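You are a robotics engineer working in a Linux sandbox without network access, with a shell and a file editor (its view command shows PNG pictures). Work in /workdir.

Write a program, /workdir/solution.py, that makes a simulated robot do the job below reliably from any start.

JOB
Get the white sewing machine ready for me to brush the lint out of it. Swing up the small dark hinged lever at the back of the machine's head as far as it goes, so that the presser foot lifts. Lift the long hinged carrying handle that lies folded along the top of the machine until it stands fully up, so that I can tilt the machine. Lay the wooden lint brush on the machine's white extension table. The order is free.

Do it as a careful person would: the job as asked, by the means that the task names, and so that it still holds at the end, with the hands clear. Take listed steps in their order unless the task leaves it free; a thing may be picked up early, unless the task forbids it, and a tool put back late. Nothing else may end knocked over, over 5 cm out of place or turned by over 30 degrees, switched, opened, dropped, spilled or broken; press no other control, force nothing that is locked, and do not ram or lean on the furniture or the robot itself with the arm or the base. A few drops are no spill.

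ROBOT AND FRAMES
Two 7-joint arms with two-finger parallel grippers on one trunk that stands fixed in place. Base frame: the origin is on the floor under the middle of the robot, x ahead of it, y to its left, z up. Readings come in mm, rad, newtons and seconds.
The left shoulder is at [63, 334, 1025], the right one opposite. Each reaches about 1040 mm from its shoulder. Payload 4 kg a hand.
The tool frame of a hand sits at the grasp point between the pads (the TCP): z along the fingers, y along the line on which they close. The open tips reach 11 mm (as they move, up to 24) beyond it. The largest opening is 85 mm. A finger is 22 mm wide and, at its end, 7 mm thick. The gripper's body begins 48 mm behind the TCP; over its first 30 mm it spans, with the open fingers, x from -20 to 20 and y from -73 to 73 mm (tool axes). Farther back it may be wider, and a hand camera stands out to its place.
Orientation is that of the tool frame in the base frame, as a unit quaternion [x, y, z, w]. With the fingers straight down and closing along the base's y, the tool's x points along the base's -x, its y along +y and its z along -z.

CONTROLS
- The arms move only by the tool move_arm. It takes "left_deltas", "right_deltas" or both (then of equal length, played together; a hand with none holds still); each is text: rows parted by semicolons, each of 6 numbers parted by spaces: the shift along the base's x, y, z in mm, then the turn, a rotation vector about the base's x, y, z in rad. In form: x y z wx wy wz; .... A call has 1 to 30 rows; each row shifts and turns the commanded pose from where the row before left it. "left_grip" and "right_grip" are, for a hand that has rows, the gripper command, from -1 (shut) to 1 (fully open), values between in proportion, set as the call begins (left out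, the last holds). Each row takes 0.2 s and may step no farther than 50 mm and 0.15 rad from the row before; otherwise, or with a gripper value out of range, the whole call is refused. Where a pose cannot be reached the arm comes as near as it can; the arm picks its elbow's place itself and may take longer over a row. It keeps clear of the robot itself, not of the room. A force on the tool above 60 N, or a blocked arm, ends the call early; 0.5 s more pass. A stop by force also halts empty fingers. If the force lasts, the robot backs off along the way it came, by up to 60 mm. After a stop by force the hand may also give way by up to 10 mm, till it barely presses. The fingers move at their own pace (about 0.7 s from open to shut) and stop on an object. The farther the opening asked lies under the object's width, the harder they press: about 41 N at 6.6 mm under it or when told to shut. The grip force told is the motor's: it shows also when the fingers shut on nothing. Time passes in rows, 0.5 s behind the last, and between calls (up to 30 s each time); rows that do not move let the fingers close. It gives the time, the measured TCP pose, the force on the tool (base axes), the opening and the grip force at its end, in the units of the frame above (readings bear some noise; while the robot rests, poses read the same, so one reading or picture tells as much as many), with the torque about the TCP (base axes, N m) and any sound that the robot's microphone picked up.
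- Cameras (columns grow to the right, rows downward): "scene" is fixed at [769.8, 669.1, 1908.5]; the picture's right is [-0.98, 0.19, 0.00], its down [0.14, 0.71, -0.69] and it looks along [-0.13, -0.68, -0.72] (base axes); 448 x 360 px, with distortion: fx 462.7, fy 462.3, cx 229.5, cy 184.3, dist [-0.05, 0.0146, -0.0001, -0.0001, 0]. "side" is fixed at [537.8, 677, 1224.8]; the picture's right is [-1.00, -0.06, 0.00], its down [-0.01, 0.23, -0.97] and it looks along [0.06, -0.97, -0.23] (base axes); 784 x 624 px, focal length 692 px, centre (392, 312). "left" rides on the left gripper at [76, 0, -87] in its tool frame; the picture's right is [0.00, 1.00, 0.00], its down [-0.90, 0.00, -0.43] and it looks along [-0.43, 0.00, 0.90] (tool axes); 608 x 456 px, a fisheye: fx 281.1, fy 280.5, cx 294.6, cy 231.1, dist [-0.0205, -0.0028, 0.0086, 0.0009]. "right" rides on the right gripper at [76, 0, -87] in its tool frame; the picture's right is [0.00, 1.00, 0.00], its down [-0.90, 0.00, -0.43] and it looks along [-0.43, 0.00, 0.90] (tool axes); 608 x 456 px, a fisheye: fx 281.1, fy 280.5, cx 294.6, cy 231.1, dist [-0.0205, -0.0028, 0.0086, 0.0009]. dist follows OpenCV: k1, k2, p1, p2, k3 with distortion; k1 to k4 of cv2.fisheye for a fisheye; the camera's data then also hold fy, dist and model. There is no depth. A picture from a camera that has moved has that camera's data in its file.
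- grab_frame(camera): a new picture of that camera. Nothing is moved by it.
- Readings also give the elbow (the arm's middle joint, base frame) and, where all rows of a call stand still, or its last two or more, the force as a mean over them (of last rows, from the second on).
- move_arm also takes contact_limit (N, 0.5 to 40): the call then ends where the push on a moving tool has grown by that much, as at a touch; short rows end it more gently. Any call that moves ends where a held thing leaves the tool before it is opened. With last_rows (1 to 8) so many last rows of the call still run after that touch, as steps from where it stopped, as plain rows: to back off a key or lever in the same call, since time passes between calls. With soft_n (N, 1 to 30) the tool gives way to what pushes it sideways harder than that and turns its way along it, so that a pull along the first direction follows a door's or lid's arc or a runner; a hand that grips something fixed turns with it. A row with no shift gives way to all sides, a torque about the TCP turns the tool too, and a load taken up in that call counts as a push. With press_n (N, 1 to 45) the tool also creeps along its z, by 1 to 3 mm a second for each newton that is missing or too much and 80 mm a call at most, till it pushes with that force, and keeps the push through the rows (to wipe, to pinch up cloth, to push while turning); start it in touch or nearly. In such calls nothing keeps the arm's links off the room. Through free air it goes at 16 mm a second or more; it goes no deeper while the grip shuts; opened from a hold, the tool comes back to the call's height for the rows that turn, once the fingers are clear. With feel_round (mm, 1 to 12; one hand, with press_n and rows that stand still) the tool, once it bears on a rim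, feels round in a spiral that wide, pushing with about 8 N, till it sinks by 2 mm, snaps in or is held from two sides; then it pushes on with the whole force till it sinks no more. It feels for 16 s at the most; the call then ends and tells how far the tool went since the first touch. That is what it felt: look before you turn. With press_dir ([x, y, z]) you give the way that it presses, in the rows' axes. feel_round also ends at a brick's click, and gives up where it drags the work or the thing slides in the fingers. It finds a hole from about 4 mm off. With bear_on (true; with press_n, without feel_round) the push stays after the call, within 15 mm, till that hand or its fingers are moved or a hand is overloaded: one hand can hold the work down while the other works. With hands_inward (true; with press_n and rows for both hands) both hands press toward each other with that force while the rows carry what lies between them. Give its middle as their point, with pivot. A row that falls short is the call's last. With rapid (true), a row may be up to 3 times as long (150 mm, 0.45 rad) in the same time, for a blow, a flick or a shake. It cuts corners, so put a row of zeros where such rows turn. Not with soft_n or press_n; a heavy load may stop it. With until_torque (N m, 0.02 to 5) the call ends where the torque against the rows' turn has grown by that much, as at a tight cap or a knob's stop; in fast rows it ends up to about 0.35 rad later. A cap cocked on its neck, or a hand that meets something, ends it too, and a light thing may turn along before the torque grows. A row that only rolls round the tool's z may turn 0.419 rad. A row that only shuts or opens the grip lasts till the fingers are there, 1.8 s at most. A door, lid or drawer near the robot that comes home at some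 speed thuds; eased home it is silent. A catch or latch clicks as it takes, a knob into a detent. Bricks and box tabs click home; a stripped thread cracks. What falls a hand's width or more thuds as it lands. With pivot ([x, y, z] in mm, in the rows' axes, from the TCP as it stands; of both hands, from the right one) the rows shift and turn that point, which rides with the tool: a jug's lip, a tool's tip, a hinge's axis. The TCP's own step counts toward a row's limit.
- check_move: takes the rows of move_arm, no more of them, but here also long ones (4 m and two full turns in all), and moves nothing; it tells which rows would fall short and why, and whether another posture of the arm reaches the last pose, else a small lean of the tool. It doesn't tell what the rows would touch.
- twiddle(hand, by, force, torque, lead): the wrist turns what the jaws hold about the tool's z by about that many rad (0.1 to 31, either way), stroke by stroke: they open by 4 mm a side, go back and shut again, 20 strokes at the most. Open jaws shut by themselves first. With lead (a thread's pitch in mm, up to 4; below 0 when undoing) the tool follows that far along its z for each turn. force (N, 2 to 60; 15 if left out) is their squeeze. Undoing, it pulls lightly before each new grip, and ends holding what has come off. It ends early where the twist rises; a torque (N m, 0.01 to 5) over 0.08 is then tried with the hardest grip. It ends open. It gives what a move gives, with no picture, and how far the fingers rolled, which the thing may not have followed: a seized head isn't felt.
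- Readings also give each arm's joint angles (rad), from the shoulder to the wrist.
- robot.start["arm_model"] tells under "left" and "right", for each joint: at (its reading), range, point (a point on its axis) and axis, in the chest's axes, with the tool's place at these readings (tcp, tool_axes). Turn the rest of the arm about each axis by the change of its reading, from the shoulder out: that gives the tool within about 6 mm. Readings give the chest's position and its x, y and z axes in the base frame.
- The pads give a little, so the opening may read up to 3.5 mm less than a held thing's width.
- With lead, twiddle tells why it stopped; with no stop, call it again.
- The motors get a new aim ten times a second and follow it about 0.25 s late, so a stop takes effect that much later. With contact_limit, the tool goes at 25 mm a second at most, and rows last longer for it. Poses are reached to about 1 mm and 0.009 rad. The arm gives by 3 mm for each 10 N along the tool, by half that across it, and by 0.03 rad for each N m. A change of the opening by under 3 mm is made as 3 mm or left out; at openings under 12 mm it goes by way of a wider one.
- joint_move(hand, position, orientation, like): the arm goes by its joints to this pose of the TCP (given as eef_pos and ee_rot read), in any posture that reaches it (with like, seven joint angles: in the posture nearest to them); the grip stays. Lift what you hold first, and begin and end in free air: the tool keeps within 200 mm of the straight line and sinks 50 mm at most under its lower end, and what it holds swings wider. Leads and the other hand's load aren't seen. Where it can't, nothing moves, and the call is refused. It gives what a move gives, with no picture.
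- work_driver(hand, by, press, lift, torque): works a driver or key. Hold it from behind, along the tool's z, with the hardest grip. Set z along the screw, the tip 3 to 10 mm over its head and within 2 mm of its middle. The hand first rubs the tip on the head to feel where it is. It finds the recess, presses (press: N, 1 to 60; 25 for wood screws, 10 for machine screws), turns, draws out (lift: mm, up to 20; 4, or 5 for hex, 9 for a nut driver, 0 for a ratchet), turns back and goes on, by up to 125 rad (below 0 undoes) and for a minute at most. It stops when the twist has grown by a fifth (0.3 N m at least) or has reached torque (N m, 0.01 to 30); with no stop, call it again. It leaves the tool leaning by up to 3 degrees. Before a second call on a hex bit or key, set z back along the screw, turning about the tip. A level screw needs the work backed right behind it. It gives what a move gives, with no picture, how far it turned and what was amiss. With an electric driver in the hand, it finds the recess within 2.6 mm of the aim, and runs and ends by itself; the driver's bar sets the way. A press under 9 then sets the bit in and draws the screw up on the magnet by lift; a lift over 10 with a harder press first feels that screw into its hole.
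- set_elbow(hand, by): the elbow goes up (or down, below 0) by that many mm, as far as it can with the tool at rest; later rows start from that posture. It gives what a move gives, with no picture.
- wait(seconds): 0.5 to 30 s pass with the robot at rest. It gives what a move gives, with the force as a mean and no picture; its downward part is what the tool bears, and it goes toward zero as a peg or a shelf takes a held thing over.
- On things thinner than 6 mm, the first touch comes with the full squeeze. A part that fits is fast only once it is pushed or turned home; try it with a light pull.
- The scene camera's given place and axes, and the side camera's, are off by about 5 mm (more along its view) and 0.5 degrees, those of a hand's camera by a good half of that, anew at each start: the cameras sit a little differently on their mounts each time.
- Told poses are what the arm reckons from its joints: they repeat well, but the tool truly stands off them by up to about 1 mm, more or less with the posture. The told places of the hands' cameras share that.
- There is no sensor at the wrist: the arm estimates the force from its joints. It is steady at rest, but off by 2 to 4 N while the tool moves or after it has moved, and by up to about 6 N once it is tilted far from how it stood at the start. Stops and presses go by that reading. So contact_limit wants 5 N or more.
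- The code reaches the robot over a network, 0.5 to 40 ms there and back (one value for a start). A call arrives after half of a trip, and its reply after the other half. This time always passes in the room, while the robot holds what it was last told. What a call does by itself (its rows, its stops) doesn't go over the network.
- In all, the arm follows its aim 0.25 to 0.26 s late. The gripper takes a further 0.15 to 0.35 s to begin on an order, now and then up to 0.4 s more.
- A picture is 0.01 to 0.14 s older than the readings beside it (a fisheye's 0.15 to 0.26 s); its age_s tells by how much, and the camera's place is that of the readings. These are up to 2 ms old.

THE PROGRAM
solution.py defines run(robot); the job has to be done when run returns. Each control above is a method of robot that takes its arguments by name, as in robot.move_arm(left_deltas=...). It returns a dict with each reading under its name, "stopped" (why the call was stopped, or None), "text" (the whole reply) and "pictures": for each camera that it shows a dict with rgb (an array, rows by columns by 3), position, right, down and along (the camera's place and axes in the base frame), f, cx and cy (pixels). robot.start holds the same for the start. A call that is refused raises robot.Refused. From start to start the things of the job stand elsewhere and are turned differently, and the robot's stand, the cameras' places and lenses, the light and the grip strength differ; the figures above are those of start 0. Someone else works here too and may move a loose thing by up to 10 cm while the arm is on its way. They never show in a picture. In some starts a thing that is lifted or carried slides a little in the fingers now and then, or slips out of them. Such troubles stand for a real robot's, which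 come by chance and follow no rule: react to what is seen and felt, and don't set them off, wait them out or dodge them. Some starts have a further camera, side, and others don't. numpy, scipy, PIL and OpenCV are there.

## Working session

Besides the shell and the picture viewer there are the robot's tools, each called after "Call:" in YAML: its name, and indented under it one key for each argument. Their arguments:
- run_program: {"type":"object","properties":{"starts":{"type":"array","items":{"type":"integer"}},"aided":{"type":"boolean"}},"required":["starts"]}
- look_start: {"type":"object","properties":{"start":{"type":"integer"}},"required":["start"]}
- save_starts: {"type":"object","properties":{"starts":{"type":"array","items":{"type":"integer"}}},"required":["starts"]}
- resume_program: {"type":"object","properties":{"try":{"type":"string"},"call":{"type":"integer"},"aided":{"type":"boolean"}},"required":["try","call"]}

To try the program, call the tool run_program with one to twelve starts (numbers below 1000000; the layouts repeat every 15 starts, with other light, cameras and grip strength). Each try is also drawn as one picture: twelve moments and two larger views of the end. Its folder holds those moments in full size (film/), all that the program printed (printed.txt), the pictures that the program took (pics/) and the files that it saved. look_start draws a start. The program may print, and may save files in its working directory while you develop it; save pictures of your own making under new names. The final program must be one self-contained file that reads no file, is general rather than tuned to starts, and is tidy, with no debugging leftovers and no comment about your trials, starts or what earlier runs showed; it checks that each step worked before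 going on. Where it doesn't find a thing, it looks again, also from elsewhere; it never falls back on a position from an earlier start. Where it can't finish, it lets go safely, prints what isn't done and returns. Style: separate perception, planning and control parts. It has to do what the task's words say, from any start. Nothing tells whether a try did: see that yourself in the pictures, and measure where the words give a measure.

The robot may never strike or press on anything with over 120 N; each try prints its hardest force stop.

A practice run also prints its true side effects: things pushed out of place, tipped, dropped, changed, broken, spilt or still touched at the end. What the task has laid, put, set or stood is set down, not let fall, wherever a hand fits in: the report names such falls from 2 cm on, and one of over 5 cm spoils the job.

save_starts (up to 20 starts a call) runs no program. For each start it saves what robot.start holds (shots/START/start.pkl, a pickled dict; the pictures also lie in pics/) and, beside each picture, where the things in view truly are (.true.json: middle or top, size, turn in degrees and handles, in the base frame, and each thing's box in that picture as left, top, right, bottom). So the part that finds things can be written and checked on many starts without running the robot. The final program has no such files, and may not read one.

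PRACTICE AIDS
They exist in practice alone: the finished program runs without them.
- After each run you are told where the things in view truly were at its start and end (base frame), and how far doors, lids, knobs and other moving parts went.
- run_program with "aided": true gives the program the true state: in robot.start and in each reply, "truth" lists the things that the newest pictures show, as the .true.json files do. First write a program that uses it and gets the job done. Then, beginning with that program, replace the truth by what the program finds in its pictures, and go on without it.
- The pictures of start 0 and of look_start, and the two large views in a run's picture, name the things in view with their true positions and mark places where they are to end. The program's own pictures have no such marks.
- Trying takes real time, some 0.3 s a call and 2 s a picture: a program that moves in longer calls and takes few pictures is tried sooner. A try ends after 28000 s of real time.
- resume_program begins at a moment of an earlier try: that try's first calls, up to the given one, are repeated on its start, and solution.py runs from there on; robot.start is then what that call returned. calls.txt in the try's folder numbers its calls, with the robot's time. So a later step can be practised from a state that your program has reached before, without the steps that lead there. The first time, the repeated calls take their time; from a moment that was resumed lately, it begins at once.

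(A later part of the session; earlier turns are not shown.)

```bash
cd /workdir; cat > tools_common.py <<'E'
import pickle, json, glob, numpy as np
def load(n):
    s=pickle.load(open(f'shots/{n}/start.pkl','rb'))
    T={}
    for f in glob.glob(f'shots/{n}/pics/*.true.json'):
        for t in json.load(open(f))['things']:
            T.setdefault(t['name'],t)
    return s,T
E
python3 -c "
from tools_common import *
for n in range(20):
    s,T=load(n)
    print('---',n,list(s['pictures']), s['left_eef_pos'],s['right_eef_pos'],s['chest position'])
    for c in ['scene','side']:
        if c in s['pictures']:
            p=s['pictures'][c]; print('  ',c,p['position'],p['along'],p['f'],p['rgb'].shape)
    for k,t in T.items():
        print('  ',k,{a:b for a,b in t.items() if a not in('name','box','moves')})
"
```

```text
--- 0 ['scene', 'right', 'left', 'side'] [367.3, 81.9, 1189.6] [309.0, -215.2, 1218.2] [-0.1, -0.2, 1024.7]
   scene [ 769.8  669.1 1908.5] [-0.132  -0.6761 -0.7249] 462.7 (360, 448, 3)
   side [ 537.8  677.  1224.8] [ 0.0586 -0.9718 -0.2283] 692.4 (624, 784, 3)
   presser foot lever {'centre': [694.0, -226.0, 904.0], 'handles': [[695.0, -217.0, 884.0]], 'axis': [1.0, 0.0, 0.0], 'pivot': [693.0, -244.0, 945.0], 'now': 0.5, 'shut_open': [0.0, 60.0]}
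   carrying handle {'centre': [892.0, -203.0, 1022.0], 'handles': [[894.0, -198.0, 1022.0]], 'axis': [1.0, 0.0, 0.0], 'pivot': [890.0, -250.0, 1022.0], 'now': -0.0, 'shut_open': [0.0, 88.0]}
   lint brush {'centre': [698.0, -43.0, 763.0], 'size': [110.0, 22.0, 26.0], 'yaw': -11.0, 'tilt': 0, 'foot_top_z': [750.0, 776.0]}
   extension table top {'top': [550.0, -290.0, 830.0], 'size': [170.0, 220.0], 'yaw': 180.0}
   foot pressure wheel {'centre': [637.0, -252.0, 993.0], 'handles': [[616.0, -252.0, 993.0]], 'axis': [0.0, -1.0, 0.0], 'pivot': [637.0, -252.0, 993.0], 'now': 0.0, 'shut_open': [0.0, 90.0]}
   start-stop key {'centre': [655.0, -315.0, 1041.0], 'handles': [[655.0, -315.0, 1044.0]], 'axis': [0.0, 0.0, -1.0], 'now': -0.0, 'shut_open': [0.0, 2.0]}
--- 1 ['scene', 'right', 'left', 'side'] [362.4, 101.1, 1189.9] [329.1, -181.4, 1189.9] [-0.0, -0.1, 1024.5]
   scene [1088.4  577.9 1535.8] [-0.4313 -0.6617 -0.6132] 339.4 (360, 448, 3)
   side [ 891.3 1127.1 1295.9] [-0.1643 -0.9615 -0.2203] 857.2 (624, 784, 3)
   presser foot lever {'centre': [744.0, -176.0, 904.0], 'handles': [[745.0, -167.0, 884.0]], 'axis': [1.0, 0.0, 0.0], 'pivot': [743.0, -194.0, 945.0], 'now': 0.5, 'shut_open': [0.0, 60.0]}
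   carrying handle {'centre': [942.0, -153.0, 1022.0], 'handles': [[944.0, -148.0, 1022.0]], 'axis': [1.0, 0.0, 0.0], 'pivot': [940.0, -200.0, 1022.0], 'now': -0.0, 'shut_open': [0.0, 88.0]}
   lint brush {'centre': [1011.0, 38.0, 763.0], 'size': [110.0, 22.0, 26.0], 'yaw': 164.0, 'tilt': 0, 'foot_top_z': [750.0, 776.0]}
   extension table top {'top': [600.0, -240.0, 830.0], 'size': [170.0, 220.0], 'yaw': 180.0}
   foot pressure wheel {'centre': [687.0, -202.0, 993.0], 'handles': [[666.0, -202.0, 993.0]], 'axis': [0.0, -1.0, 0.0], 'pivot': [687.0, -202.0, 993.0], 'now': 0.0, 'shut_open': [0.0, 90.0]}
   start-stop key {'centre': [705.0, -265.0, 1041.0], 'handles': [[705.0, -265.0, 1044.0]], 'axis': [0.0, 0.0, -1.0], 'now': -0.0, 'shut_open': [0.0, 2.0]}
--- 2 ['scene', 'right', 'left', 'side'] [358.1, 112.8, 1190.6] [348.5, -141.5, 1189.9] [-0.0, -0.0, 1024.8]
   scene [ 977.5  477.5 1717.5] [-0.3876 -0.4636 -0.7968] 340.9 (360, 448, 3)
   side [ 989.5 1125.9 1479.1] [-0.3482 -0.8511 -0.3929] 857.2 (624, 784, 3)
   presser foot lever {'centre': [544.0, -76.0, 904.0], 'handles': [[545.0, -67.0, 884.0]], 'axis': [1.0, 0.0, 0.0], 'pivot': [543.0, -94.0, 945.0], 'now': 0.5, 'shut_open': [0.0, 60.0]}
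   carrying handle {'centre': [742.0, -53.0, 1022.0], 'handles': [[744.0, -48.0, 1022.0]], 'axis': [1.0, 0.0, 0.0], 'pivot': [740.0, -100.0, 1022.0], 'now': -0.0, 'shut_open': [0.0, 88.0]}
   lint brush {'centre': [805.0, 198.0, 763.0], 'size': [110.0, 22.0, 26.0], 'yaw': -53.0, 'tilt': 0, 'foot_top_z': [750.0, 776.0]}
   extension table top {'top': [400.0, -140.0, 830.0], 'size': [170.0, 220.0], 'yaw': 180.0}
   start-stop key {'centre': [505.0, -165.0, 1041.0], 'handles': [[505.0, -165.0, 1044.0]], 'axis': [0.0, 0.0, -1.0], 'now': -0.0, 'shut_open': [0.0, 2.0]}
   foot pressure wheel {'centre': [487.0, -102.0, 993.0], 'handles': [[466.0, -102.0, 993.0]], 'axis': [0.0, -1.0, 0.0], 'pivot': [487.0, -102.0, 993.0], 'now': 0.0, 'shut_open': [0.0, 90.0]}
   thread tension knob {'centre': [599.0, -150.0, 1044.0], 'handles': [[599.0, -150.0, 1045.0]], 'axis': [0.0, 0.0, 1.0], 'pivot': [599.0, -150.0, 1040.0], 'now': 60.0, 'shut_open': [0.0, 120.0]}
   needle bar {'centre': [531.0, -142.0, 880.0], 'axis': [0.0, 0.0, -1.0], 'now': 0.0, 'shut_open': [0.0, 27.0]}
   presser foot {'centre': [532.0, -127.0, 860.0], 'axis': [0.0, 0.0, 1.0], 'now': 0.1, 'shut_open': [0.0, 9.0]}
   extension table {'centre': [532.0, -141.0, 790.0], 'size': [470.0, 271.0, 80.0], 'yaw': 180.0, 'tilt': 0, 'foot_top_z': [750.0, 830.0]}
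   presser foot sole {'centre': [532.0, -140.0, 832.0], 'axis': [0.0, 0.0, -1.0], 'now': 1.8, 'shut_open': [0.0, 2.0]}
   upper mermaid body piece {'centre': [528.0, -194.0, 831.0], 'corners': [[519.0, -257.0, 831.0], [546.0, -251.0, 831.0], [544.0, -132.0, 831.0], [512.0, -132.0, 831.0]], 'top_z': 832.0, 'own_corners': [[544.0, -132.0, 831.0], [512.0, -132.0, 831.0], [514.0, -251.0, 831.0], [551.0, -238.0, 831.0]], 'lies_open': 1.0}
   spool cap {'centre': [743.0, -82.0, 1039.0], 'size': [27.0, 27.0, 9.0], 'yaw': 90.0, 'tilt': 90, 'foot_top_z': [1025.0, 1052.0]}
--- 3 ['scene', 'right', 'left', 'side'] [361.8, 100.8, 1213.3] [312.8, -207.6, 1218.3] [-0.1, -0.1, 1024.9]
   scene [ 736.6  458.8 1794.3] [-0.1693 -0.5307 -0.8305] 393.4 (360, 448, 3)
   side [ 986.3 1038.7 1515.5] [-0.3135 -0.8536 -0.4161] 857.2 (624, 784, 3)
   presser foot lever {'centre': [594.0, -126.0, 904.0], 'handles': [[595.0, -117.0, 884.0]], 'axis': [1.0, 0.0, 0.0], 'pivot': [593.0, -144.0, 945.0], 'now': 0.5, 'shut_open': [0.0, 60.0]}
   carrying handle {'centre': [792.0, -103.0, 1022.0], 'handles': [[794.0, -98.0, 1022.0]], 'axis': [1.0, 0.0, 0.0], 'pivot': [790.0, -150.0, 1022.0], 'now': -0.0, 'shut_open': [0.0, 88.0]}
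   lint brush {'centre': [885.0, 67.0, 763.0], 'size': [110.0, 22.0, 26.0], 'yaw': -55.0, 'tilt': 0, 'foot_top_z': [750.0, 776.0]}
   extension table top {'top': [450.0, -190.0, 830.0], 'size': [170.0, 220.0], 'yaw': 180.0}
   start-stop key {'centre': [555.0, -215.0, 1041.0], 'handles': [[555.0, -215.0, 1044.0]], 'axis': [0.0, 0.0, -1.0], 'now': -0.0, 'shut_open': [0.0, 2.0]}
   foot pressure wheel {'centre': [537.0, -152.0, 993.0], 'handles': [[516.0, -152.0, 993.0]], 'axis': [0.0, -1.0, 0.0], 'pivot': [537.0, -152.0, 993.0], 'now': 0.0, 'shut_open': [0.0, 90.0]}
   thread tension knob {'centre': [649.0, -200.0, 1044.0], 'handles': [[649.0, -200.0, 1045.0]], 'axis': [0.0, 0.0, 1.0], 'pivot': [649.0, -200.0, 1040.0], 'now': 60.0, 'shut_open': [0.0, 120.0]}
   presser foot {'centre': [582.0, -177.0, 860.0], 'axis': [0.0, 0.0, 1.0], 'now': 0.1, 'shut_open': [0.0, 9.0]}
--- 4 ['scene', 'right', 'left', 'side'] [457.9, 40.5, 1190.1] [354.7, -292.4, 1189.9] [-0.1, 0.1, 1025.0]
   scene [ 801.9  427.3 1657.1] [-0.1983 -0.6818 -0.7042] 404.1 (360, 448, 3)
   side [1299.6  287.7 1340.2] [-0.7476 -0.5156 -0.4187] 566.5 (624, 784, 3)
   presser foot lever {'centre': [644.0, -276.0, 904.0], 'handles': [[645.0, -267.0, 884.0]], 'axis': [1.0, 0.0, 0.0], 'pivot': [643.0, -294.0, 945.0], 'now': 0.5, 'shut_open': [0.0, 60.0]}
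   carrying handle {'centre': [842.0, -253.0, 1022.0], 'handles': [[844.0, -248.0, 1022.0]], 'axis': [1.0, 0.0, 0.0], 'pivot': [840.0, -300.0, 1022.0], 'now': -0.0, 'shut_open': [0.0, 88.0]}
   lint brush {'centre': [891.0, -96.0, 763.0], 'size': [110.0, 22.0, 26.0], 'yaw': -172.0, 'tilt': 0, 'foot_top_z': [750.0, 776.0]}
   extension table top {'top': [500.0, -340.0, 830.0], 'size': [170.0, 220.0], 'yaw': 180.0}
   start-stop key {'centre': [605.0, -365.0, 1041.0], 'handles': [[605.0, -365.0, 1044.0]], 'axis': [0.0, 0.0, -1.0], 'now': -0.0, 'shut_open': [0.0, 2.0]}
   foot pressure wheel {'centre': [587.0, -302.0, 993.0], 'handles': [[566.0, -302.0, 993.0]], 'axis': [0.0, -1.0, 0.0], 'pivot': [587.0, -302.0, 993.0], 'now': 0.0, 'shut_open': [0.0, 90.0]}
   thread tension knob {'centre': [699.0, -350.0, 1044.0], 'handles': [[699.0, -350.0, 1045.0]], 'axis': [0.0, 0.0, 1.0], 'pivot': [699.0, -350.0, 1040.0], 'now': 60.0, 'shut_open': [0.0, 120.0]}
   presser foot {'centre': [632.0, -327.0, 860.0], 'axis': [0.0, 0.0, 1.0], 'now': 0.1, 'shut_open': [0.0, 9.0]}
   extension table {'centre': [632.0, -341.0, 790.0], 'size': [470.0, 271.0, 80.0], 'yaw': 180.0, 'tilt': 0, 'foot_top_z': [750.0, 830.0]}
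--- 5 ['scene', 'right', 'left', 'side'] [458.5, 29.5, 1189.8] [388.3, -246.8, 1189.7] [-0.0, -0.1, 1024.8]
   scene [1097.2  279.1 1695.3] [-0.4332 -0.4412 -0.7859] 342.8 (360, 448, 3)
   side [ 356.8  654.6 1311.4] [ 0.3178 -0.9005 -0.2967] 755.8 (624, 784, 3)
   presser foot lever {'centre': [694.0, -226.0, 904.0], 'handles': [[695.0, -217.0, 884.0]], 'axis': [1.0, 0.0, 0.0], 'pivot': [693.0, -244.0, 945.0], 'now': 0.5, 'shut_open': [0.0, 60.0]}
   carrying handle {'centre': [892.0, -203.0, 1022.0], 'handles': [[894.0, -198.0, 1022.0]], 'axis': [1.0, 0.0, 0.0], 'pivot': [890.0, -250.0, 1022.0], 'now': -0.0, 'shut_open': [0.0, 88.0]}
   lint brush {'centre': [906.0, -2.0, 763.0], 'size': [110.0, 22.0, 26.0], 'yaw': -26.0, 'tilt': 0, 'foot_top_z': [750.0, 776.0]}
   extension table top {'top': [550.0, -290.0, 830.0], 'size': [170.0, 220.0], 'yaw': 180.0}
   start-stop key {'centre': [655.0, -315.0, 1041.0], 'handles': [[655.0, -315.0, 1044.0]], 'axis': [0.0, 0.0, -1.0], 'now': -0.0, 'shut_open': [0.0, 2.0]}
   foot pressure wheel {'centre': [637.0, -252.0, 993.0], 'handles': [[616.0, -252.0, 993.0]], 'axis': [0.0, -1.0, 0.0], 'pivot': [637.0, -252.0, 993.0], 'now': 0.0, 'shut_open': [0.0, 90.0]}
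   thread tension knob {'centre': [749.0, -300.0, 1044.0], 'handles': [[749.0, -300.0, 1045.0]], 'axis': [0.0, 0.0, 1.0], 'pivot': [749.0, -300.0, 1040.0], 'now': 60.0, 'shut_open': [0.0, 120.0]}
   needle bar {'centre': [681.0, -292.0, 880.0], 'axis': [0.0, 0.0, -1.0], 'now': 0.0, 'shut_open': [0.0, 27.0]}
   presser foot {'centre': [682.0, -277.0, 860.0], 'axis': [0.0, 0.0, 1.0], 'now': 0.1, 'shut_open': [0.0, 9.0]}
   extension table {'centre': [682.0, -291.0, 790.0], 'size': [470.0, 271.0, 80.0], 'yaw': 180.0, 'tilt': 0, 'foot_top_z': [750.0, 830.0]}
--- 6 ['scene', 'right', 'left', 'side'] [360.6, 108.3, 1190.3] [342.7, -155.8, 1210.3] [0.0, 0.2, 1024.8]
   scene [1178.5  400.2 1547.9] [-0.5938 -0.4635 -0.6577] 329.7 (360, 448, 3)
   side [ 608.5  851.7 1206.1] [-0.0053 -0.9775 -0.2108] 688.0 (624, 784, 3)
   presser foot lever {'centre': [644.0, -76.0, 904.0], 'handles': [[645.0, -67.0, 884.0]], 'axis': [1.0, 0.0, 0.0], 'pivot': [643.0, -94.0, 945.0], 'now': 0.5, 'shut_open': [0.0, 60.0]}
   carrying handle {'centre': [842.0, -53.0, 1022.0], 'handles': [[844.0, -48.0, 1022.0]], 'axis': [1.0, 0.0, 0.0], 'pivot': [840.0, -100.0, 1022.0], 'now': -0.0, 'shut_open': [0.0, 88.0]}
   lint brush {'centre': [819.0, 139.0, 763.0], 'size': [110.0, 22.0, 26.0], 'yaw': -18.0, 'tilt': 0, 'foot_top_z': [750.0, 776.0]}
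   extension table top {'top': [500.0, -140.0, 830.0], 'size': [170.0, 220.0], 'yaw': 180.0}
   start-stop key {'centre': [605.0, -165.0, 1041.0], 'handles': [[605.0, -165.0, 1044.0]], 'axis': [0.0, 0.0, -1.0], 'now': -0.0, 'shut_open': [0.0, 2.0]}
   foot pressure wheel {'centre': [587.0, -102.0, 993.0], 'handles': [[566.0, -102.0, 993.0]], 'axis': [0.0, -1.0, 0.0], 'pivot': [587.0, -102.0, 993.0], 'now': 0.0, 'shut_open': [0.0, 90.0]}
   thread tension knob {'centre': [699.0, -150.0, 1044.0], 'handles': [[699.0, -150.0, 1045.0]], 'axis': [0.0, 0.0, 1.0], 'pivot': [699.0, -150.0, 1040.0], 'now': 60.0, 'shut_open': [0.0, 120.0]}
--- 7 ['scene', 'right', 'left', 'side'] [458.5, -33.8, 1190.8] [328.0, -433.0, 1220.3] [0.0, 0.0, 1024.8]
   scene [1178.4   11.4 1654.2] [-0.5719 -0.373  -0.7306] 329.7 (360, 448, 3)
   side [ 896.2  483.3 1297.8] [-0.2908 -0.901  -0.3219] 652.8 (624, 784, 3)
   presser foot lever {'centre': [744.0, -426.0, 904.0], 'handles': [[745.0, -417.0, 884.0]], 'axis': [1.0, 0.0, 0.0], 'pivot': [743.0, -444.0, 945.0], 'now': 0.5, 'shut_open': [0.0, 60.0]}
   carrying handle {'centre': [942.0, -403.0, 1022.0], 'handles': [[944.0, -398.0, 1022.0]], 'axis': [1.0, 0.0, 0.0], 'pivot': [940.0, -450.0, 1022.0], 'now': -0.0, 'shut_open': [0.0, 88.0]}
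   lint brush {'centre': [859.0, -221.0, 763.0], 'size': [110.0, 22.0, 26.0], 'yaw': -37.0, 'tilt': 0, 'foot_top_z': [750.0, 776.0]}
   extension table top {'top': [600.0, -490.0, 830.0], 'size': [170.0, 220.0], 'yaw': 180.0}
   start-stop key {'centre': [705.0, -515.0, 1041.0], 'handles': [[705.0, -515.0, 1044.0]], 'axis': [0.0, 0.0, -1.0], 'now': -0.0, 'shut_open': [0.0, 2.0]}
   foot pressure wheel {'centre': [687.0, -452.0, 993.0], 'handles': [[666.0, -452.0, 993.0]], 'axis': [0.0, -1.0, 0.0], 'pivot': [687.0, -452.0, 993.0], 'now': 0.0, 'shut_open': [0.0, 90.0]}
--- 8 ['scene', 'right', 'left', 'side'] [371.1, 62.7, 1190.0] [373.2, -268.9, 1190.1] [0.0, 0.0, 1025.0]
   scene [ 878.7  541.  1457.4] [-0.3674 -0.759  -0.5375] 359.3 (360, 448, 3)
   side [ 362.9  729.9 1167.6] [ 0.1558 -0.9727 -0.172 ] 678.0 (624, 784, 3)
   presser foot lever {'centre': [594.0, -126.0, 904.0], 'handles': [[595.0, -117.0, 884.0]], 'axis': [1.0, 0.0, 0.0], 'pivot': [593.0, -144.0, 945.0], 'now': 0.5, 'shut_open': [0.0, 60.0]}
   carrying handle {'centre': [792.0, -103.0, 1022.0], 'handles': [[794.0, -98.0, 1022.0]], 'axis': [1.0, 0.0, 0.0], 'pivot': [790.0, -150.0, 1022.0], 'now': -0.0, 'shut_open': [0.0, 88.0]}
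   lint brush {'centre': [600.0, 45.0, 763.0], 'size': [110.0, 22.0, 26.0], 'yaw': -37.0, 'tilt': 0, 'foot_top_z': [750.0, 776.0]}
   extension table top {'top': [450.0, -190.0, 830.0], 'size': [170.0, 220.0], 'yaw': 180.0}
   start-stop key {'centre': [555.0, -215.0, 1041.0], 'handles': [[555.0, -215.0, 1044.0]], 'axis': [0.0, 0.0, -1.0], 'now': -0.0, 'shut_open': [0.0, 2.0]}
   foot pressure wheel {'centre': [537.0, -152.0, 993.0], 'handles': [[516.0, -152.0, 993.0]], 'axis': [0.0, -1.0, 0.0], 'pivot': [537.0, -152.0, 993.0], 'now': 0.0, 'shut_open': [0.0, 90.0]}
   thread tension knob {'centre': [649.0, -200.0, 1044.0], 'handles': [[649.0, -200.0, 1045.0]], 'axis': [0.0, 0.0, 1.0], 'pivot': [649.0, -200.0, 1040.0], 'now': 60.0, 'shut_open': [0.0, 120.0]}
   needle bar {'centre': [581.0, -192.0, 880.0], 'axis': [0.0, 0.0, -1.0], 'now': 0.0, 'shut_open': [0.0, 27.0]}
   speed slider {'centre': [699.0, -254.0, 968.0], 'handles': [[699.0, -256.0, 968.0]], 'axis': [1.0, 0.0, 0.0], 'now': 0.0, 'shut_open': [0.0, 80.0]}
   presser foot {'centre': [582.0, -177.0, 860.0], 'axis': [0.0, 0.0, 1.0], 'now': 0.1, 'shut_open': [0.0, 9.0]}
   extension table {'centre': [582.0, -191.0, 790.0], 'size': [470.0, 271.0, 80.0], 'yaw': 180.0, 'tilt': 0, 'foot_top_z': [750.0, 830.0]}
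   upper mermaid body piece {'centre': [578.0, -244.0, 831.0], 'corners': [[569.0, -307.0, 831.0], [596.0, -301.0, 831.0], [594.0, -182.0, 831.0], [562.0, -182.0, 831.0]], 'top_z': 832.0, 'own_corners': [[594.0, -182.0, 831.0], [562.0, -182.0, 831.0], [564.0, -301.0, 831.0], [601.0, -288.0, 831.0]], 'lies_open': 1.0}
   presser foot sole {'centre': [582.0, -190.0, 832.0], 'axis': [0.0, 0.0, -1.0], 'now': 1.8, 'shut_open': [0.0, 2.0]}
--- 9 ['scene', 'right', 'left', 'side'] [363.3, 98.4, 1189.9] [378.0, -262.6, 1189.9] [-0.1, 0.1, 1024.8]
   scene [ 253.8  629.9 1628. ] [ 0.3311 -0.7436 -0.5809] 416.7 (360, 448, 3)
   side [1135.6 1006.2 1533.2] [-0.424  -0.7907 -0.4416] 857.2 (624, 784, 3)
   presser foot lever {'centre': [594.0, -126.0, 904.0], 'handles': [[595.0, -117.0, 884.0]], 'axis': [1.0, 0.0, 0.0], 'pivot': [593.0, -144.0, 945.0], 'now': 0.5, 'shut_open': [0.0, 60.0]}
< truncated lines 110-120 >
...0]}
--- 10 ['scene', 'right', 'left', 'side'] [366.0, 86.9, 1190.0] [321.9, -195.3, 1189.7] [0.1, 0.1, 1024.8]
   scene [ 926.4  490.8 1570.8] [-0.3362 -0.6543 -0.6774] 387.2 (360, 448, 3)
   side [ 211.2  647.1 1200. ] [ 0.4182 -0.8855 -0.2023] 713.8 (624, 784, 3)
   presser foot lever {'centre': [694.0, -126.0, 904.0], 'handles': [[695.0, -117.0, 884.0]], 'axis': [1.0, 0.0, 0.0], 'pivot': [693.0, -144.0, 945.0], 'now': 0.5, 'shut_open': [0.0, 60.0]}
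   carrying handle {'centre': [892.0, -103.0, 1022.0], 'handles': [[894.0, -98.0, 1022.0]], 'axis': [1.0, 0.0, 0.0], 'pivot': [890.0, -150.0, 1022.0], 'now': -0.0, 'shut_open': [0.0, 88.0]}
   lint brush {'centre': [722.0, 51.0, 763.0], 'size': [110.0, 22.0, 26.0], 'yaw': 45.0, 'tilt': 0, 'foot_top_z': [750.0, 776.0]}
   extension table top {'top': [550.0, -190.0, 830.0], 'size': [170.0, 220.0], 'yaw': 180.0}
   start-stop key {'centre': [655.0, -215.0, 1041.0], 'handles': [[655.0, -215.0, 1044.0]], 'axis': [0.0, 0.0, -1.0], 'now': -0.0, 'shut_open': [0.0, 2.0]}
   foot pressure wheel {'centre': [637.0, -152.0, 993.0], 'handles': [[616.0, -152.0, 993.0]], 'axis': [0.0, -1.0, 0.0], 'pivot': [637.0, -152.0, 993.0], 'now': 0.0, 'shut_open': [0.0, 90.0]}
--- 11 ['scene', 'right', 'left', 'side'] [459.7, 25.4, 1190.4] [311.6, -338.4, 1245.2] [0.0, 0.0, 1024.8]
   scene [ 941.8  316.  1657.1] [-0.2996 -0.6154 -0.7291] 349.3 (360, 448, 3)
   side [ 398.3  552.2 1345.8] [ 0.2943 -0.8932 -0.3401] 727.6 (624, 784, 3)
   presser foot lever {'centre': [744.0, -376.0, 904.0], 'handles': [[745.0, -367.0, 884.0]], 'axis': [1.0, 0.0, 0.0], 'pivot': [743.0, -394.0, 945.0], 'now': 0.5, 'shut_open': [0.0, 60.0]}
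   carrying handle {'centre': [942.0, -353.0, 1022.0], 'handles': [[944.0, -348.0, 1022.0]], 'axis': [1.0, 0.0, 0.0], 'pivot': [940.0, -400.0, 1022.0], 'now': -0.0, 'shut_open': [0.0, 88.0]}
   lint brush {'centre': [881.0, -93.0, 763.0], 'size': [110.0, 22.0, 26.0], 'yaw': -8.0, 'tilt': 0, 'foot_top_z': [750.0, 776.0]}
   extension table top {'top': [600.0, -440.0, 830.0], 'size': [170.0, 220.0], 'yaw': 180.0}
--- 12 ['scene', 'right', 'left', 'side'] [375.5, -13.5, 1238.8] [329.8, -320.2, 1190.1] [-0.2, -0.1, 1024.9]
   scene [ 611.1  258.5 1766.6] [ 0.0056 -0.592  -0.8059] 416.5 (360, 448, 3)
   side [ 682.7  878.7 1528.8] [-0.0631 -0.9097 -0.4104] 857.2 (624, 784, 3)
   presser foot lever {'centre': [694.0, -326.0, 904.0], 'handles': [[695.0, -317.0, 884.0]], 'axis': [1.0, 0.0, 0.0], 'pivot': [693.0, -344.0, 945.0], 'now': 0.5, 'shut_open': [0.0, 60.0]}
   carrying handle {'centre': [892.0, -303.0, 1022.0], 'handles': [[894.0, -298.0, 1022.0]], 'axis': [1.0, 0.0, 0.0], 'pivot': [890.0, -350.0, 1022.0], 'now': -0.0, 'shut_open': [0.0, 88.0]}
   lint brush {'centre': [862.0, -109.0, 763.0], 'size': [110.0, 22.0, 26.0], 'yaw': 13.0, 'tilt': 0, 'foot_top_z': [750.0, 776.0]}
   extension table top {'top': [550.0, -390.0, 830.0], 'size': [170.0, 220.0], 'yaw': 180.0}
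   foot pressure wheel {'centre': [637.0, -352.0, 993.0], 'handles': [[616.0, -352.0, 993.0]], 'axis': [0.0, -1.0, 0.0], 'pivot': [637.0, -352.0, 993.0], 'now': 0.0, 'shut_open': [0.0, 90.0]}
   start-stop key {'centre': [655.0, -415.0, 1041.0], 'handles': [[655.0, -415.0, 1044.0]], 'axis': [0.0, 0.0, -1.0], 'now': -0.0, 'shut_open': [0.0, 2.0]}
--- 13 ['scene', 'right', 'left', 'side'] [459.3, 20.2, 1190.0] [313.8, -336.7, 1250.7] [-0.1, -0.1, 1024.8]
   scene [ 889.7  398.7 1558.7] [-0.3423 -0.6996 -0.6272] 367.9 (360, 448, 3)
   side [ 994.7 1316.7 1288.1] [-0.264  -0.9511 -0.1604] 857.2 (624, 784, 3)
   presser foot lever {'centre': [594.0, -326.0, 904.0], 'handles': [[595.0, -317.0, 884.0]], 'axis': [1.0, 0.0, 0.0], 'pivot': [593.0, -344.0, 945.0], 'now': 0.5, 'shut_open': [0.0, 60.0]}
   carrying handle {'centre': [792.0, -303.0, 1022.0], 'handles': [[794.0, -298.0, 1022.0]], 'axis': [1.0, 0.0, 0.0], 'pivot': [790.0, -350.0, 1022.0], 'now': -0.0, 'shut_open': [0.0, 88.0]}
   lint brush {'centre': [818.0, -150.0, 763.0], 'size': [110.0, 22.0, 26.0], 'yaw': -149.0, 'tilt': 0, 'foot_top_z': [750.0, 776.0]}
   extension table top {'top': [450.0, -390.0, 830.0], 'size': [170.0, 220.0], 'yaw': 180.0}
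   start-stop key {'centre': [555.0, -415.0, 1041.0], 'handles': [[555.0, -415.0, 1044.0]], 'axis': [0.0, 0.0, -1.0], 'now': -0.0, 'shut_open': [0.0, 2.0]}
   foot pressure wheel {'centre': [537.0, -352.0, 993.0], 'handles': [[516.0, -352.0, 993.0]], 'axis': [0.0, -1.0, 0.0], 'pivot': [537.0, -352.0, 993.0], 'now': 0.0, 'shut_open': [0.0, 90.0]}
   thread tension knob {'centre': [649.0, -400.0, 1044.0], 'handles': [[649.0, -400.0, 1045.0]], 'axis': [0.0, 0.0, 1.0], 'pivot': [649.0, -400.0, 1040.0], 'now': 60.0, 'shut_open': [0.0, 120.0]}
--- 14 ['scene', 'right', 'left', 'side'] [458.6, -30.6, 1189.9] [320.3, -330.4, 1223.5] [-0.1, 0.1, 1024.7]
   scene [1155.9  266.8 1957.7] [-0.4859 -0.3899 -0.7822] 462.7 (360, 448, 3)
   side [ 631.   624.5 1218.5] [-0.1474 -0.9616 -0.2316] 656.4 (624, 784, 3)
   presser foot lever {'centre': [544.0, -276.0, 904.0], 'handles': [[545.0, -267.0, 884.0]], 'axis': [1.0, 0.0, 0.0], 'pivot': [543.0, -294.0, 945.0], 'now': 0.5, 'shut_open': [0.0, 60.0]}
   carrying handle {'centre': [742.0, -253.0, 1022.0], 'handles': [[744.0, -248.0, 1022.0]], 'axis': [1.0, 0.0, 0.0], 'pivot': [740.0, -300.0, 1022.0], 'now': -0.0, 'shut_open': [0.0, 88.0]}
   lint brush {'centre': [768.0, -111.0, 763.0], 'size': [110.0, 22.0, 26.0], 'yaw': 93.0, 'tilt': 0, 'foot_top_z': [750.0, 776.0]}
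   extension table top {'top': [400.0, -340.0, 830.0], 'size': [170.0, 220.0], 'yaw': 180.0}
   start-stop key {'centre': [505.0, -365.0, 1041.0], 'handles': [[505.0, -365.0, 1044.0]], 'axis': [0.0, 0.0, -1.0], 'now': -0.0, 'shut_open': [0.0, 2.0]}
   foot pressure wheel {'centre': [487.0, -302.0, 993.0], 'handles': [[466.0, -302.0, 993.0]], 'axis': [0.0, -1.0, 0.0], 'pivot': [487.0, -302.0, 993.0], 'now': 0.0, 'shut_open': [0.0, 90.0]}
   thread tension knob {'centre': [599.0, -350.0, 1044.0], 'handles': [[599.0, -350.0, 1045.0]], 'axis': [0.0, 0.0, 1.0], 'pivot': [599.0, -350.0, 1040.0], 'now': 60.0, 'shut_open': [0.0, 120.0]}
   spool cap {'centre': [743.0, -282.0, 1039.0], 'size': [27.0, 27.0, 9.0], 'yaw': 90.0, 'tilt': 90, 'foot_top_z': [1025.0, 1052.0]}
   presser foot {'centre': [532.0, -327.0, 860.0], 'axis': [0.0, 0.0, 1.0], 'now': 0.1, 'shut_open': [0.0, 9.0]}
   peach thread spool {'centre': [778.0, -282.0, 1038.0], 'size': [24.0, 24.0, 57.0], 'yaw': 91.0, 'tilt': 90, 'foot_top_z': [1026.0, 1050.0]}
   extension table {'centre': [532.0, -341.0, 790.0], 'size': [470.0, 271.0, 80.0], 'yaw': 180.0, 'tilt': 0, 'foot_top_z': [750.0, 830.0]}
   presser foot sole {'centre': [532.0, -340.0, 832.0], 'axis': [0.0, 0.0, -1.0], 'now': 1.8, 'shut_open': [0.0, 2.0]}
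   upper mermaid body piece {'centre': [528.0, -394.0, 831.0], 'corners': [[519.0, -457.0, 831.0], [546.0, -451.0, 831.0], [544.0, -332.0, 831.0], [512.0, -332.0, 831.0]], 'top_z': 832.0, 'own_corners': [[544.0, -332.0, 831.0], [512.0, -332.0, 831.0], [514.0, -451.0, 831.0], [551.0, -438.0, 831.0]], 'lies_open': 1.0}
--- 15 ['scene', 'right', 'left', 'side'] [371.5, 56.8, 1189.8] [318.4, -200.6, 1226.6] [0.0, 0.1, 1024.8]
   scene [ 423.6  844.3 1669.8] [ 0.1501 -0.8432 -0.5162] 462.7 (360, 448, 3)
   side [1381.6  153.1 1175.3] [-0.9143 -0.3775 -0.1468] 584.3 (624, 784, 3)
   presser foot lever {'centre': [694.0, -226.0, 904.0], 'handles': [[695.0, -217.0, 884.0]], 'axis': [1.0, 0.0, 0.0], 'pivot': [693.0, -244.0, 945.0], 'now': 0.5, 'shut_open': [0.0, 60.0]}
   carrying handle {'centre': [892.0, -203.0, 1022.0], 'handles': [[894.0, -198.0, 1022.0]], 'axis': [1.0, 0.0, 0.0], 'pivot': [890.0, -250.0, 1022.0], 'now': -0.0, 'shut_open': [0.0, 88.0]}
   lint brush {'centre': [698.0, -43.0, 763.0], 'size': [110.0, 22.0, 26.0], 'yaw': -11.0, 'tilt': 0, 'foot_top_z': [750.0, 776.0]}
   extension table top {'top': [550.0, -290.0, 830.0], 'size': [170.0, 220.0], 'yaw': 180.0}
   foot pressure wheel {'centre': [637.0, -252.0, 993.0], 'handles': [[616.0, -252.0, 993.0]], 'axis': [0.0, -1.0, 0.0], 'pivot': [637.0, -252.0, 993.0], 'now': 0.0, 'shut_open': [0.0, 90.0]}
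   start-stop key {'centre': [655.0, -315.0, 1041.0], 'handles': [[655.0, -315.0, 1044.0]], 'axis': [0.0, 0.0, -1.0], 'now': -0.0, 'shut_open': [0.0, 2.0]}
--- 16 ['scene', 'right', 'left', 'side'] [358.3, 115.2, 1190.1] [325.2, -189.6, 1190.0] [-0.2, 0.1, 1024.8]
   scene [ 449.   389.3 1798.4] [ 0.2584 -0.5604 -0.7869] 393.7 (360, 448, 3)
   side [1284.1  594.  1222.9] [-0.6522 -0.7067 -0.2745] 568.7 (624, 784, 3)
   presser foot lever {'centre': [744.0, -176.0, 904.0], 'handles': [[745.0, -167.0, 884.0]], 'axis': [1.0, 0.0, 0.0], 'pivot': [743.0, -194.0, 945.0], 'now': 0.5, 'shut_open': [0.0, 60.0]}
   carrying handle {'centre': [942.0, -153.0, 1022.0], 'handles': [[944.0, -148.0, 1022.0]], 'axis': [1.0, 0.0, 0.0], 'pivot': [940.0, -200.0, 1022.0], 'now': -0.0, 'shut_open': [0.0, 88.0]}
   lint brush {'centre': [1011.0, 38.0, 763.0], 'size': [110.0, 22.0, 26.0], 'yaw': 164.0, 'tilt': 0, 'foot_top_z': [750.0, 776.0]}
   extension table top {'top': [600.0, -240.0, 830.0], 'size': [170.0, 220.0], 'yaw': 180.0}
   foot pressure wheel {'centre': [687.0, -202.0, 993.0], 'handles': [[666.0, -202.0, 993.0]], 'axis': [0.0, -1.0, 0.0], 'pivot': [687.0, -202.0, 993.0], 'now': 0.0, 'shut_open': [0.0, 90.0]}
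   start-stop key {'centre': [705.0, -265.0, 1041.0], 'handles': [[705.0, -265.0, 1044.0]], 'axis': [0.0, 0.0, -1.0], 'now': -0.0, 'shut_open': [0.0, 2.0]}
--- 17 ['scene', 'right', 'left', 'side'] [353.7, 128.2, 1189.6] [340.2, -161.7, 1190.9] [-0.0, -0.1, 1025.0]
   scene [1075.1  419.8 1678.4] [-0.4916 -0.4138 -0.7663] 329.8 (360, 448, 3)
   side [ 727.6 1235.5 1388.4] [-0.146  -0.9418 -0.3027] 857.2 (624, 784, 3)
   presser foot lever {'centre': [544.0, -76.0, 904.0], 'handles': [[545.0, -67.0, 884.0]], 'axis': [1.0, 0.0, 0.0], 'pivot': [543.0, -94.0, 945.0], 'now': 0.5, 'shut_open': [0.0, 60.0]}
   carrying handle {'centre': [742.0, -53.0, 1022.0], 'handles': [[744.0, -48.0, 1022.0]], 'axis': [1.0, 0.0, 0.0], 'pivot': [740.0, -100.0, 1022.0], 'now': -0.0, 'shut_open': [0.0, 88.0]}
   lint brush {'centre': [805.0, 198.0, 763.0], 'size': [110.0, 22.0, 26.0], 'yaw': -53.0, 'tilt': 0, 'foot_top_z': [750.0, 776.0]}
   extension table top {'top': [400.0, -140.0, 830.0], 'size': [170.0, 220.0], 'yaw': 180.0}
   start-stop key {'centre': [505.0, -165.0, 1041.0], 'handles': [[505.0, -165.0, 1044.0]], 'axis': [0.0, 0.0, -1.0], 'now': -0.0, 'shut_open': [0.0, 2.0]}
   foot pressure wheel {'centre': [487.0, -102.0, 993.0], 'handles': [[466.0, -102.0, 993.0]], 'axis': [0.0, -1.0, 0.0], 'pivot': [487.0, -102.0, 993.0], 'now': 0.0, 'shut_open': [0.0, 90.0]}
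   thread tension knob {'centre': [599.0, -150.0, 1044.0], 'handles': [[599.0, -150.0, 1045.0]], 'axis': [0.0, 0.0, 1.0], 'pivot': [599.0, -150.0, 1040.0], 'now': 60.0, 'shut_open': [0.0, 120.0]}
   presser foot {'centre': [532.0, -127.0, 860.0], 'axis': [0.0, 0.0, 1.0], 'now': 0.1, 'shut_open': [0.0, 9.0]}
   extension table {'centre': [532.0, -141.0, 790.0], 'size': [470.0, 271.0, 80.0], 'yaw': 180.0, 'tilt': 0, 'foot_top_z': [750.0, 830.0]}
   presser foot sole {'centre': [532.0, -140.0, 832.0], 'axis': [0.0, 0.0, -1.0], 'now': 1.8, 'shut_open': [0.0, 2.0]}
   upper mermaid body piece {'centre': [528.0, -194.0, 831.0], 'corners': [[519.0, -257.0, 831.0], [546.0, -251.0, 831.0], [544.0, -132.0, 831.0], [512.0, -132.0, 831.0]], 'top_z': 832.0, 'own_corners': [[544.0, -132.0, 831.0], [512.0, -132.0, 831.0], [514.0, -251.0, 831.0], [551.0, -238.0, 831.0]], 'lies_open': 1.0}
   spool cap {'centre': [743.0, -82.0, 1039.0], 'size': [27.0, 27.0, 9.0], 'yaw': 90.0, 'tilt': 90, 'foot_top_z': [1025.0, 1052.0]}
--- 18 ['scene', 'right', 'left', 'side'] [370.0, 67.7, 1215.8] [340.1, -159.7, 1228.6] [-0.0, 0.1, 1024.8]
   scene [ 787.6  530.8 1721. ] [-0.2082 -0.5966 -0.775 ] 392.1 (360, 448, 3)
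   side [ 226.4  771.7 1230.1] [ 0.3694 -0.9085 -0.1951] 737.1 (624, 784, 3)
   presser foot lever {'centre': [594.0, -126.0, 904.0], 'handles': [[595.0, -116.0, 884.0]], 'axis': [1.0, 0.0, 0.0], 'pivot': [594.0, -144.0, 945.0], 'now': 0.5, 'shut_open': [0.0, 60.0]}
   carrying handle {'centre': [792.0, -103.0, 1022.0], 'handles': [[794.0, -98.0, 1022.0]], 'axis': [1.0, 0.0, 0.0], 'pivot': [790.0, -150.0, 1022.0], 'now': -0.0, 'shut_open': [0.0, 88.0]}
   lint brush {'centre': [885.0, 67.0, 763.0], 'size': [110.0, 22.0, 26.0], 'yaw': -55.0, 'tilt': 0, 'foot_top_z': [750.0, 776.0]}
   extension table top {'top': [450.0, -190.0, 830.0], 'size': [170.0, 220.0], 'yaw': 180.0}
   start-stop key {'centre': [555.0, -215.0, 1041.0], 'handles': [[555.0, -215.0, 1044.0]], 'axis': [0.0, 0.0, -1.0], 'now': -0.0, 'shut_open': [0.0, 2.0]}
   foot pressure wheel {'centre': [537.0, -152.0, 993.0], 'handles': [[516.0, -152.0, 993.0]], 'axis': [0.0, -1.0, 0.0], 'pivot': [537.0, -152.0, 993.0], 'now': 0.0, 'shut_open': [0.0, 90.0]}
   thread tension knob {'centre': [649.0, -200.0, 1044.0], 'handles': [[649.0, -200.0, 1045.0]], 'axis': [0.0, 0.0, 1.0], 'pivot': [649.0, -200.0, 1040.0], 'now': 60.0, 'shut_open': [0.0, 120.0]}
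   needle bar {'centre': [581.0, -192.0, 880.0], 'axis': [0.0, 0.0, -1.0], 'now': 0.0, 'shut_open': [0.0, 27.0]}
   presser foot {'centre': [582.0, -177.0, 860.0], 'axis': [0.0, 0.0, 1.0], 'now': 0.1, 'shut_open': [0.0, 9.0]}
--- 19 ['scene', 'right', 'left', 'side'] [459.4, 9.7, 1189.2] [329.4, -320.7, 1223.9] [0.0, -0.0, 1024.8]
   scene [ 861.3  234.5 1786.4] [-0.2523 -0.4813 -0.8394] 379.5 (360, 448, 3)
   side [1415.4  129.9 1248.2] [-0.8816 -0.3579 -0.3077] 541.5 (624, 784, 3)
   presser foot lever {'centre': [644.0, -276.0, 904.0], 'handles': [[645.0, -266.0, 884.0]], 'axis': [1.0, 0.0, 0.0], 'pivot': [644.0, -294.0, 945.0], 'now': 0.5, 'shut_open': [0.0, 60.0]}
   carrying handle {'centre': [842.0, -253.0, 1022.0], 'handles': [[844.0, -248.0, 1022.0]], 'axis': [1.0, 0.0, 0.0], 'pivot': [840.0, -300.0, 1022.0], 'now': -0.0, 'shut_open': [0.0, 88.0]}
   lint brush {'centre': [891.0, -96.0, 763.0], 'size': [110.0, 22.0, 26.0], 'yaw': -172.0, 'tilt': 0, 'foot_top_z': [750.0, 776.0]}
   extension table top {'top': [500.0, -340.0, 830.0], 'size': [170.0, 220.0], 'yaw': 180.0}
   start-stop key {'centre': [605.0, -365.0, 1041.0], 'handles': [[605.0, -365.0, 1044.0]], 'axis': [0.0, 0.0, -1.0], 'now': -0.0, 'shut_open': [0.0, 2.0]}
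   foot pressure wheel {'centre': [587.0, -302.0, 993.0], 'handles': [[566.0, -302.0, 993.0]], 'axis': [0.0, -1.0, 0.0], 'pivot': [587.0, -302.0, 993.0], 'now': 0.0, 'shut_open': [0.0, 90.0]}
   thread tension knob {'centre': [699.0, -350.0, 1044.0], 'handles': [[699.0, -350.0, 1045.0]], 'axis': [0.0, 0.0, 1.0], 'pivot': [699.0, -350.0, 1040.0], 'now': 60.0, 'shut_open': [0.0, 120.0]}
```

```bash
cd /workdir; mkdir -p v; python3 -c "
from tools_common import *
import cv2
for cam,sc,nm in [('scene',1,4),('left',0.75,4),('right',.75,4),('side',.6,4)]:
    ims=[]
    for n in range(16):
        s,T=load(n)
        im=s['pictures'][cam]['rgb'][:,:,::-1].copy()
        im=cv2.resize(im,None,fx=sc,fy=sc,interpolation=cv2.INTER_AREA)
        cv2.putText(im,str(n),(5,20),0,0.7,(0,255,255),2)
        ims.append(im)
    rows=[np.hstack(ims[i:i+nm]) for i in range(0,16,nm)]
    cv2.imwrite(f'v/m_{cam}.jpg',np.vstack(rows),[1,92])
"
```

```text
(no output)
```

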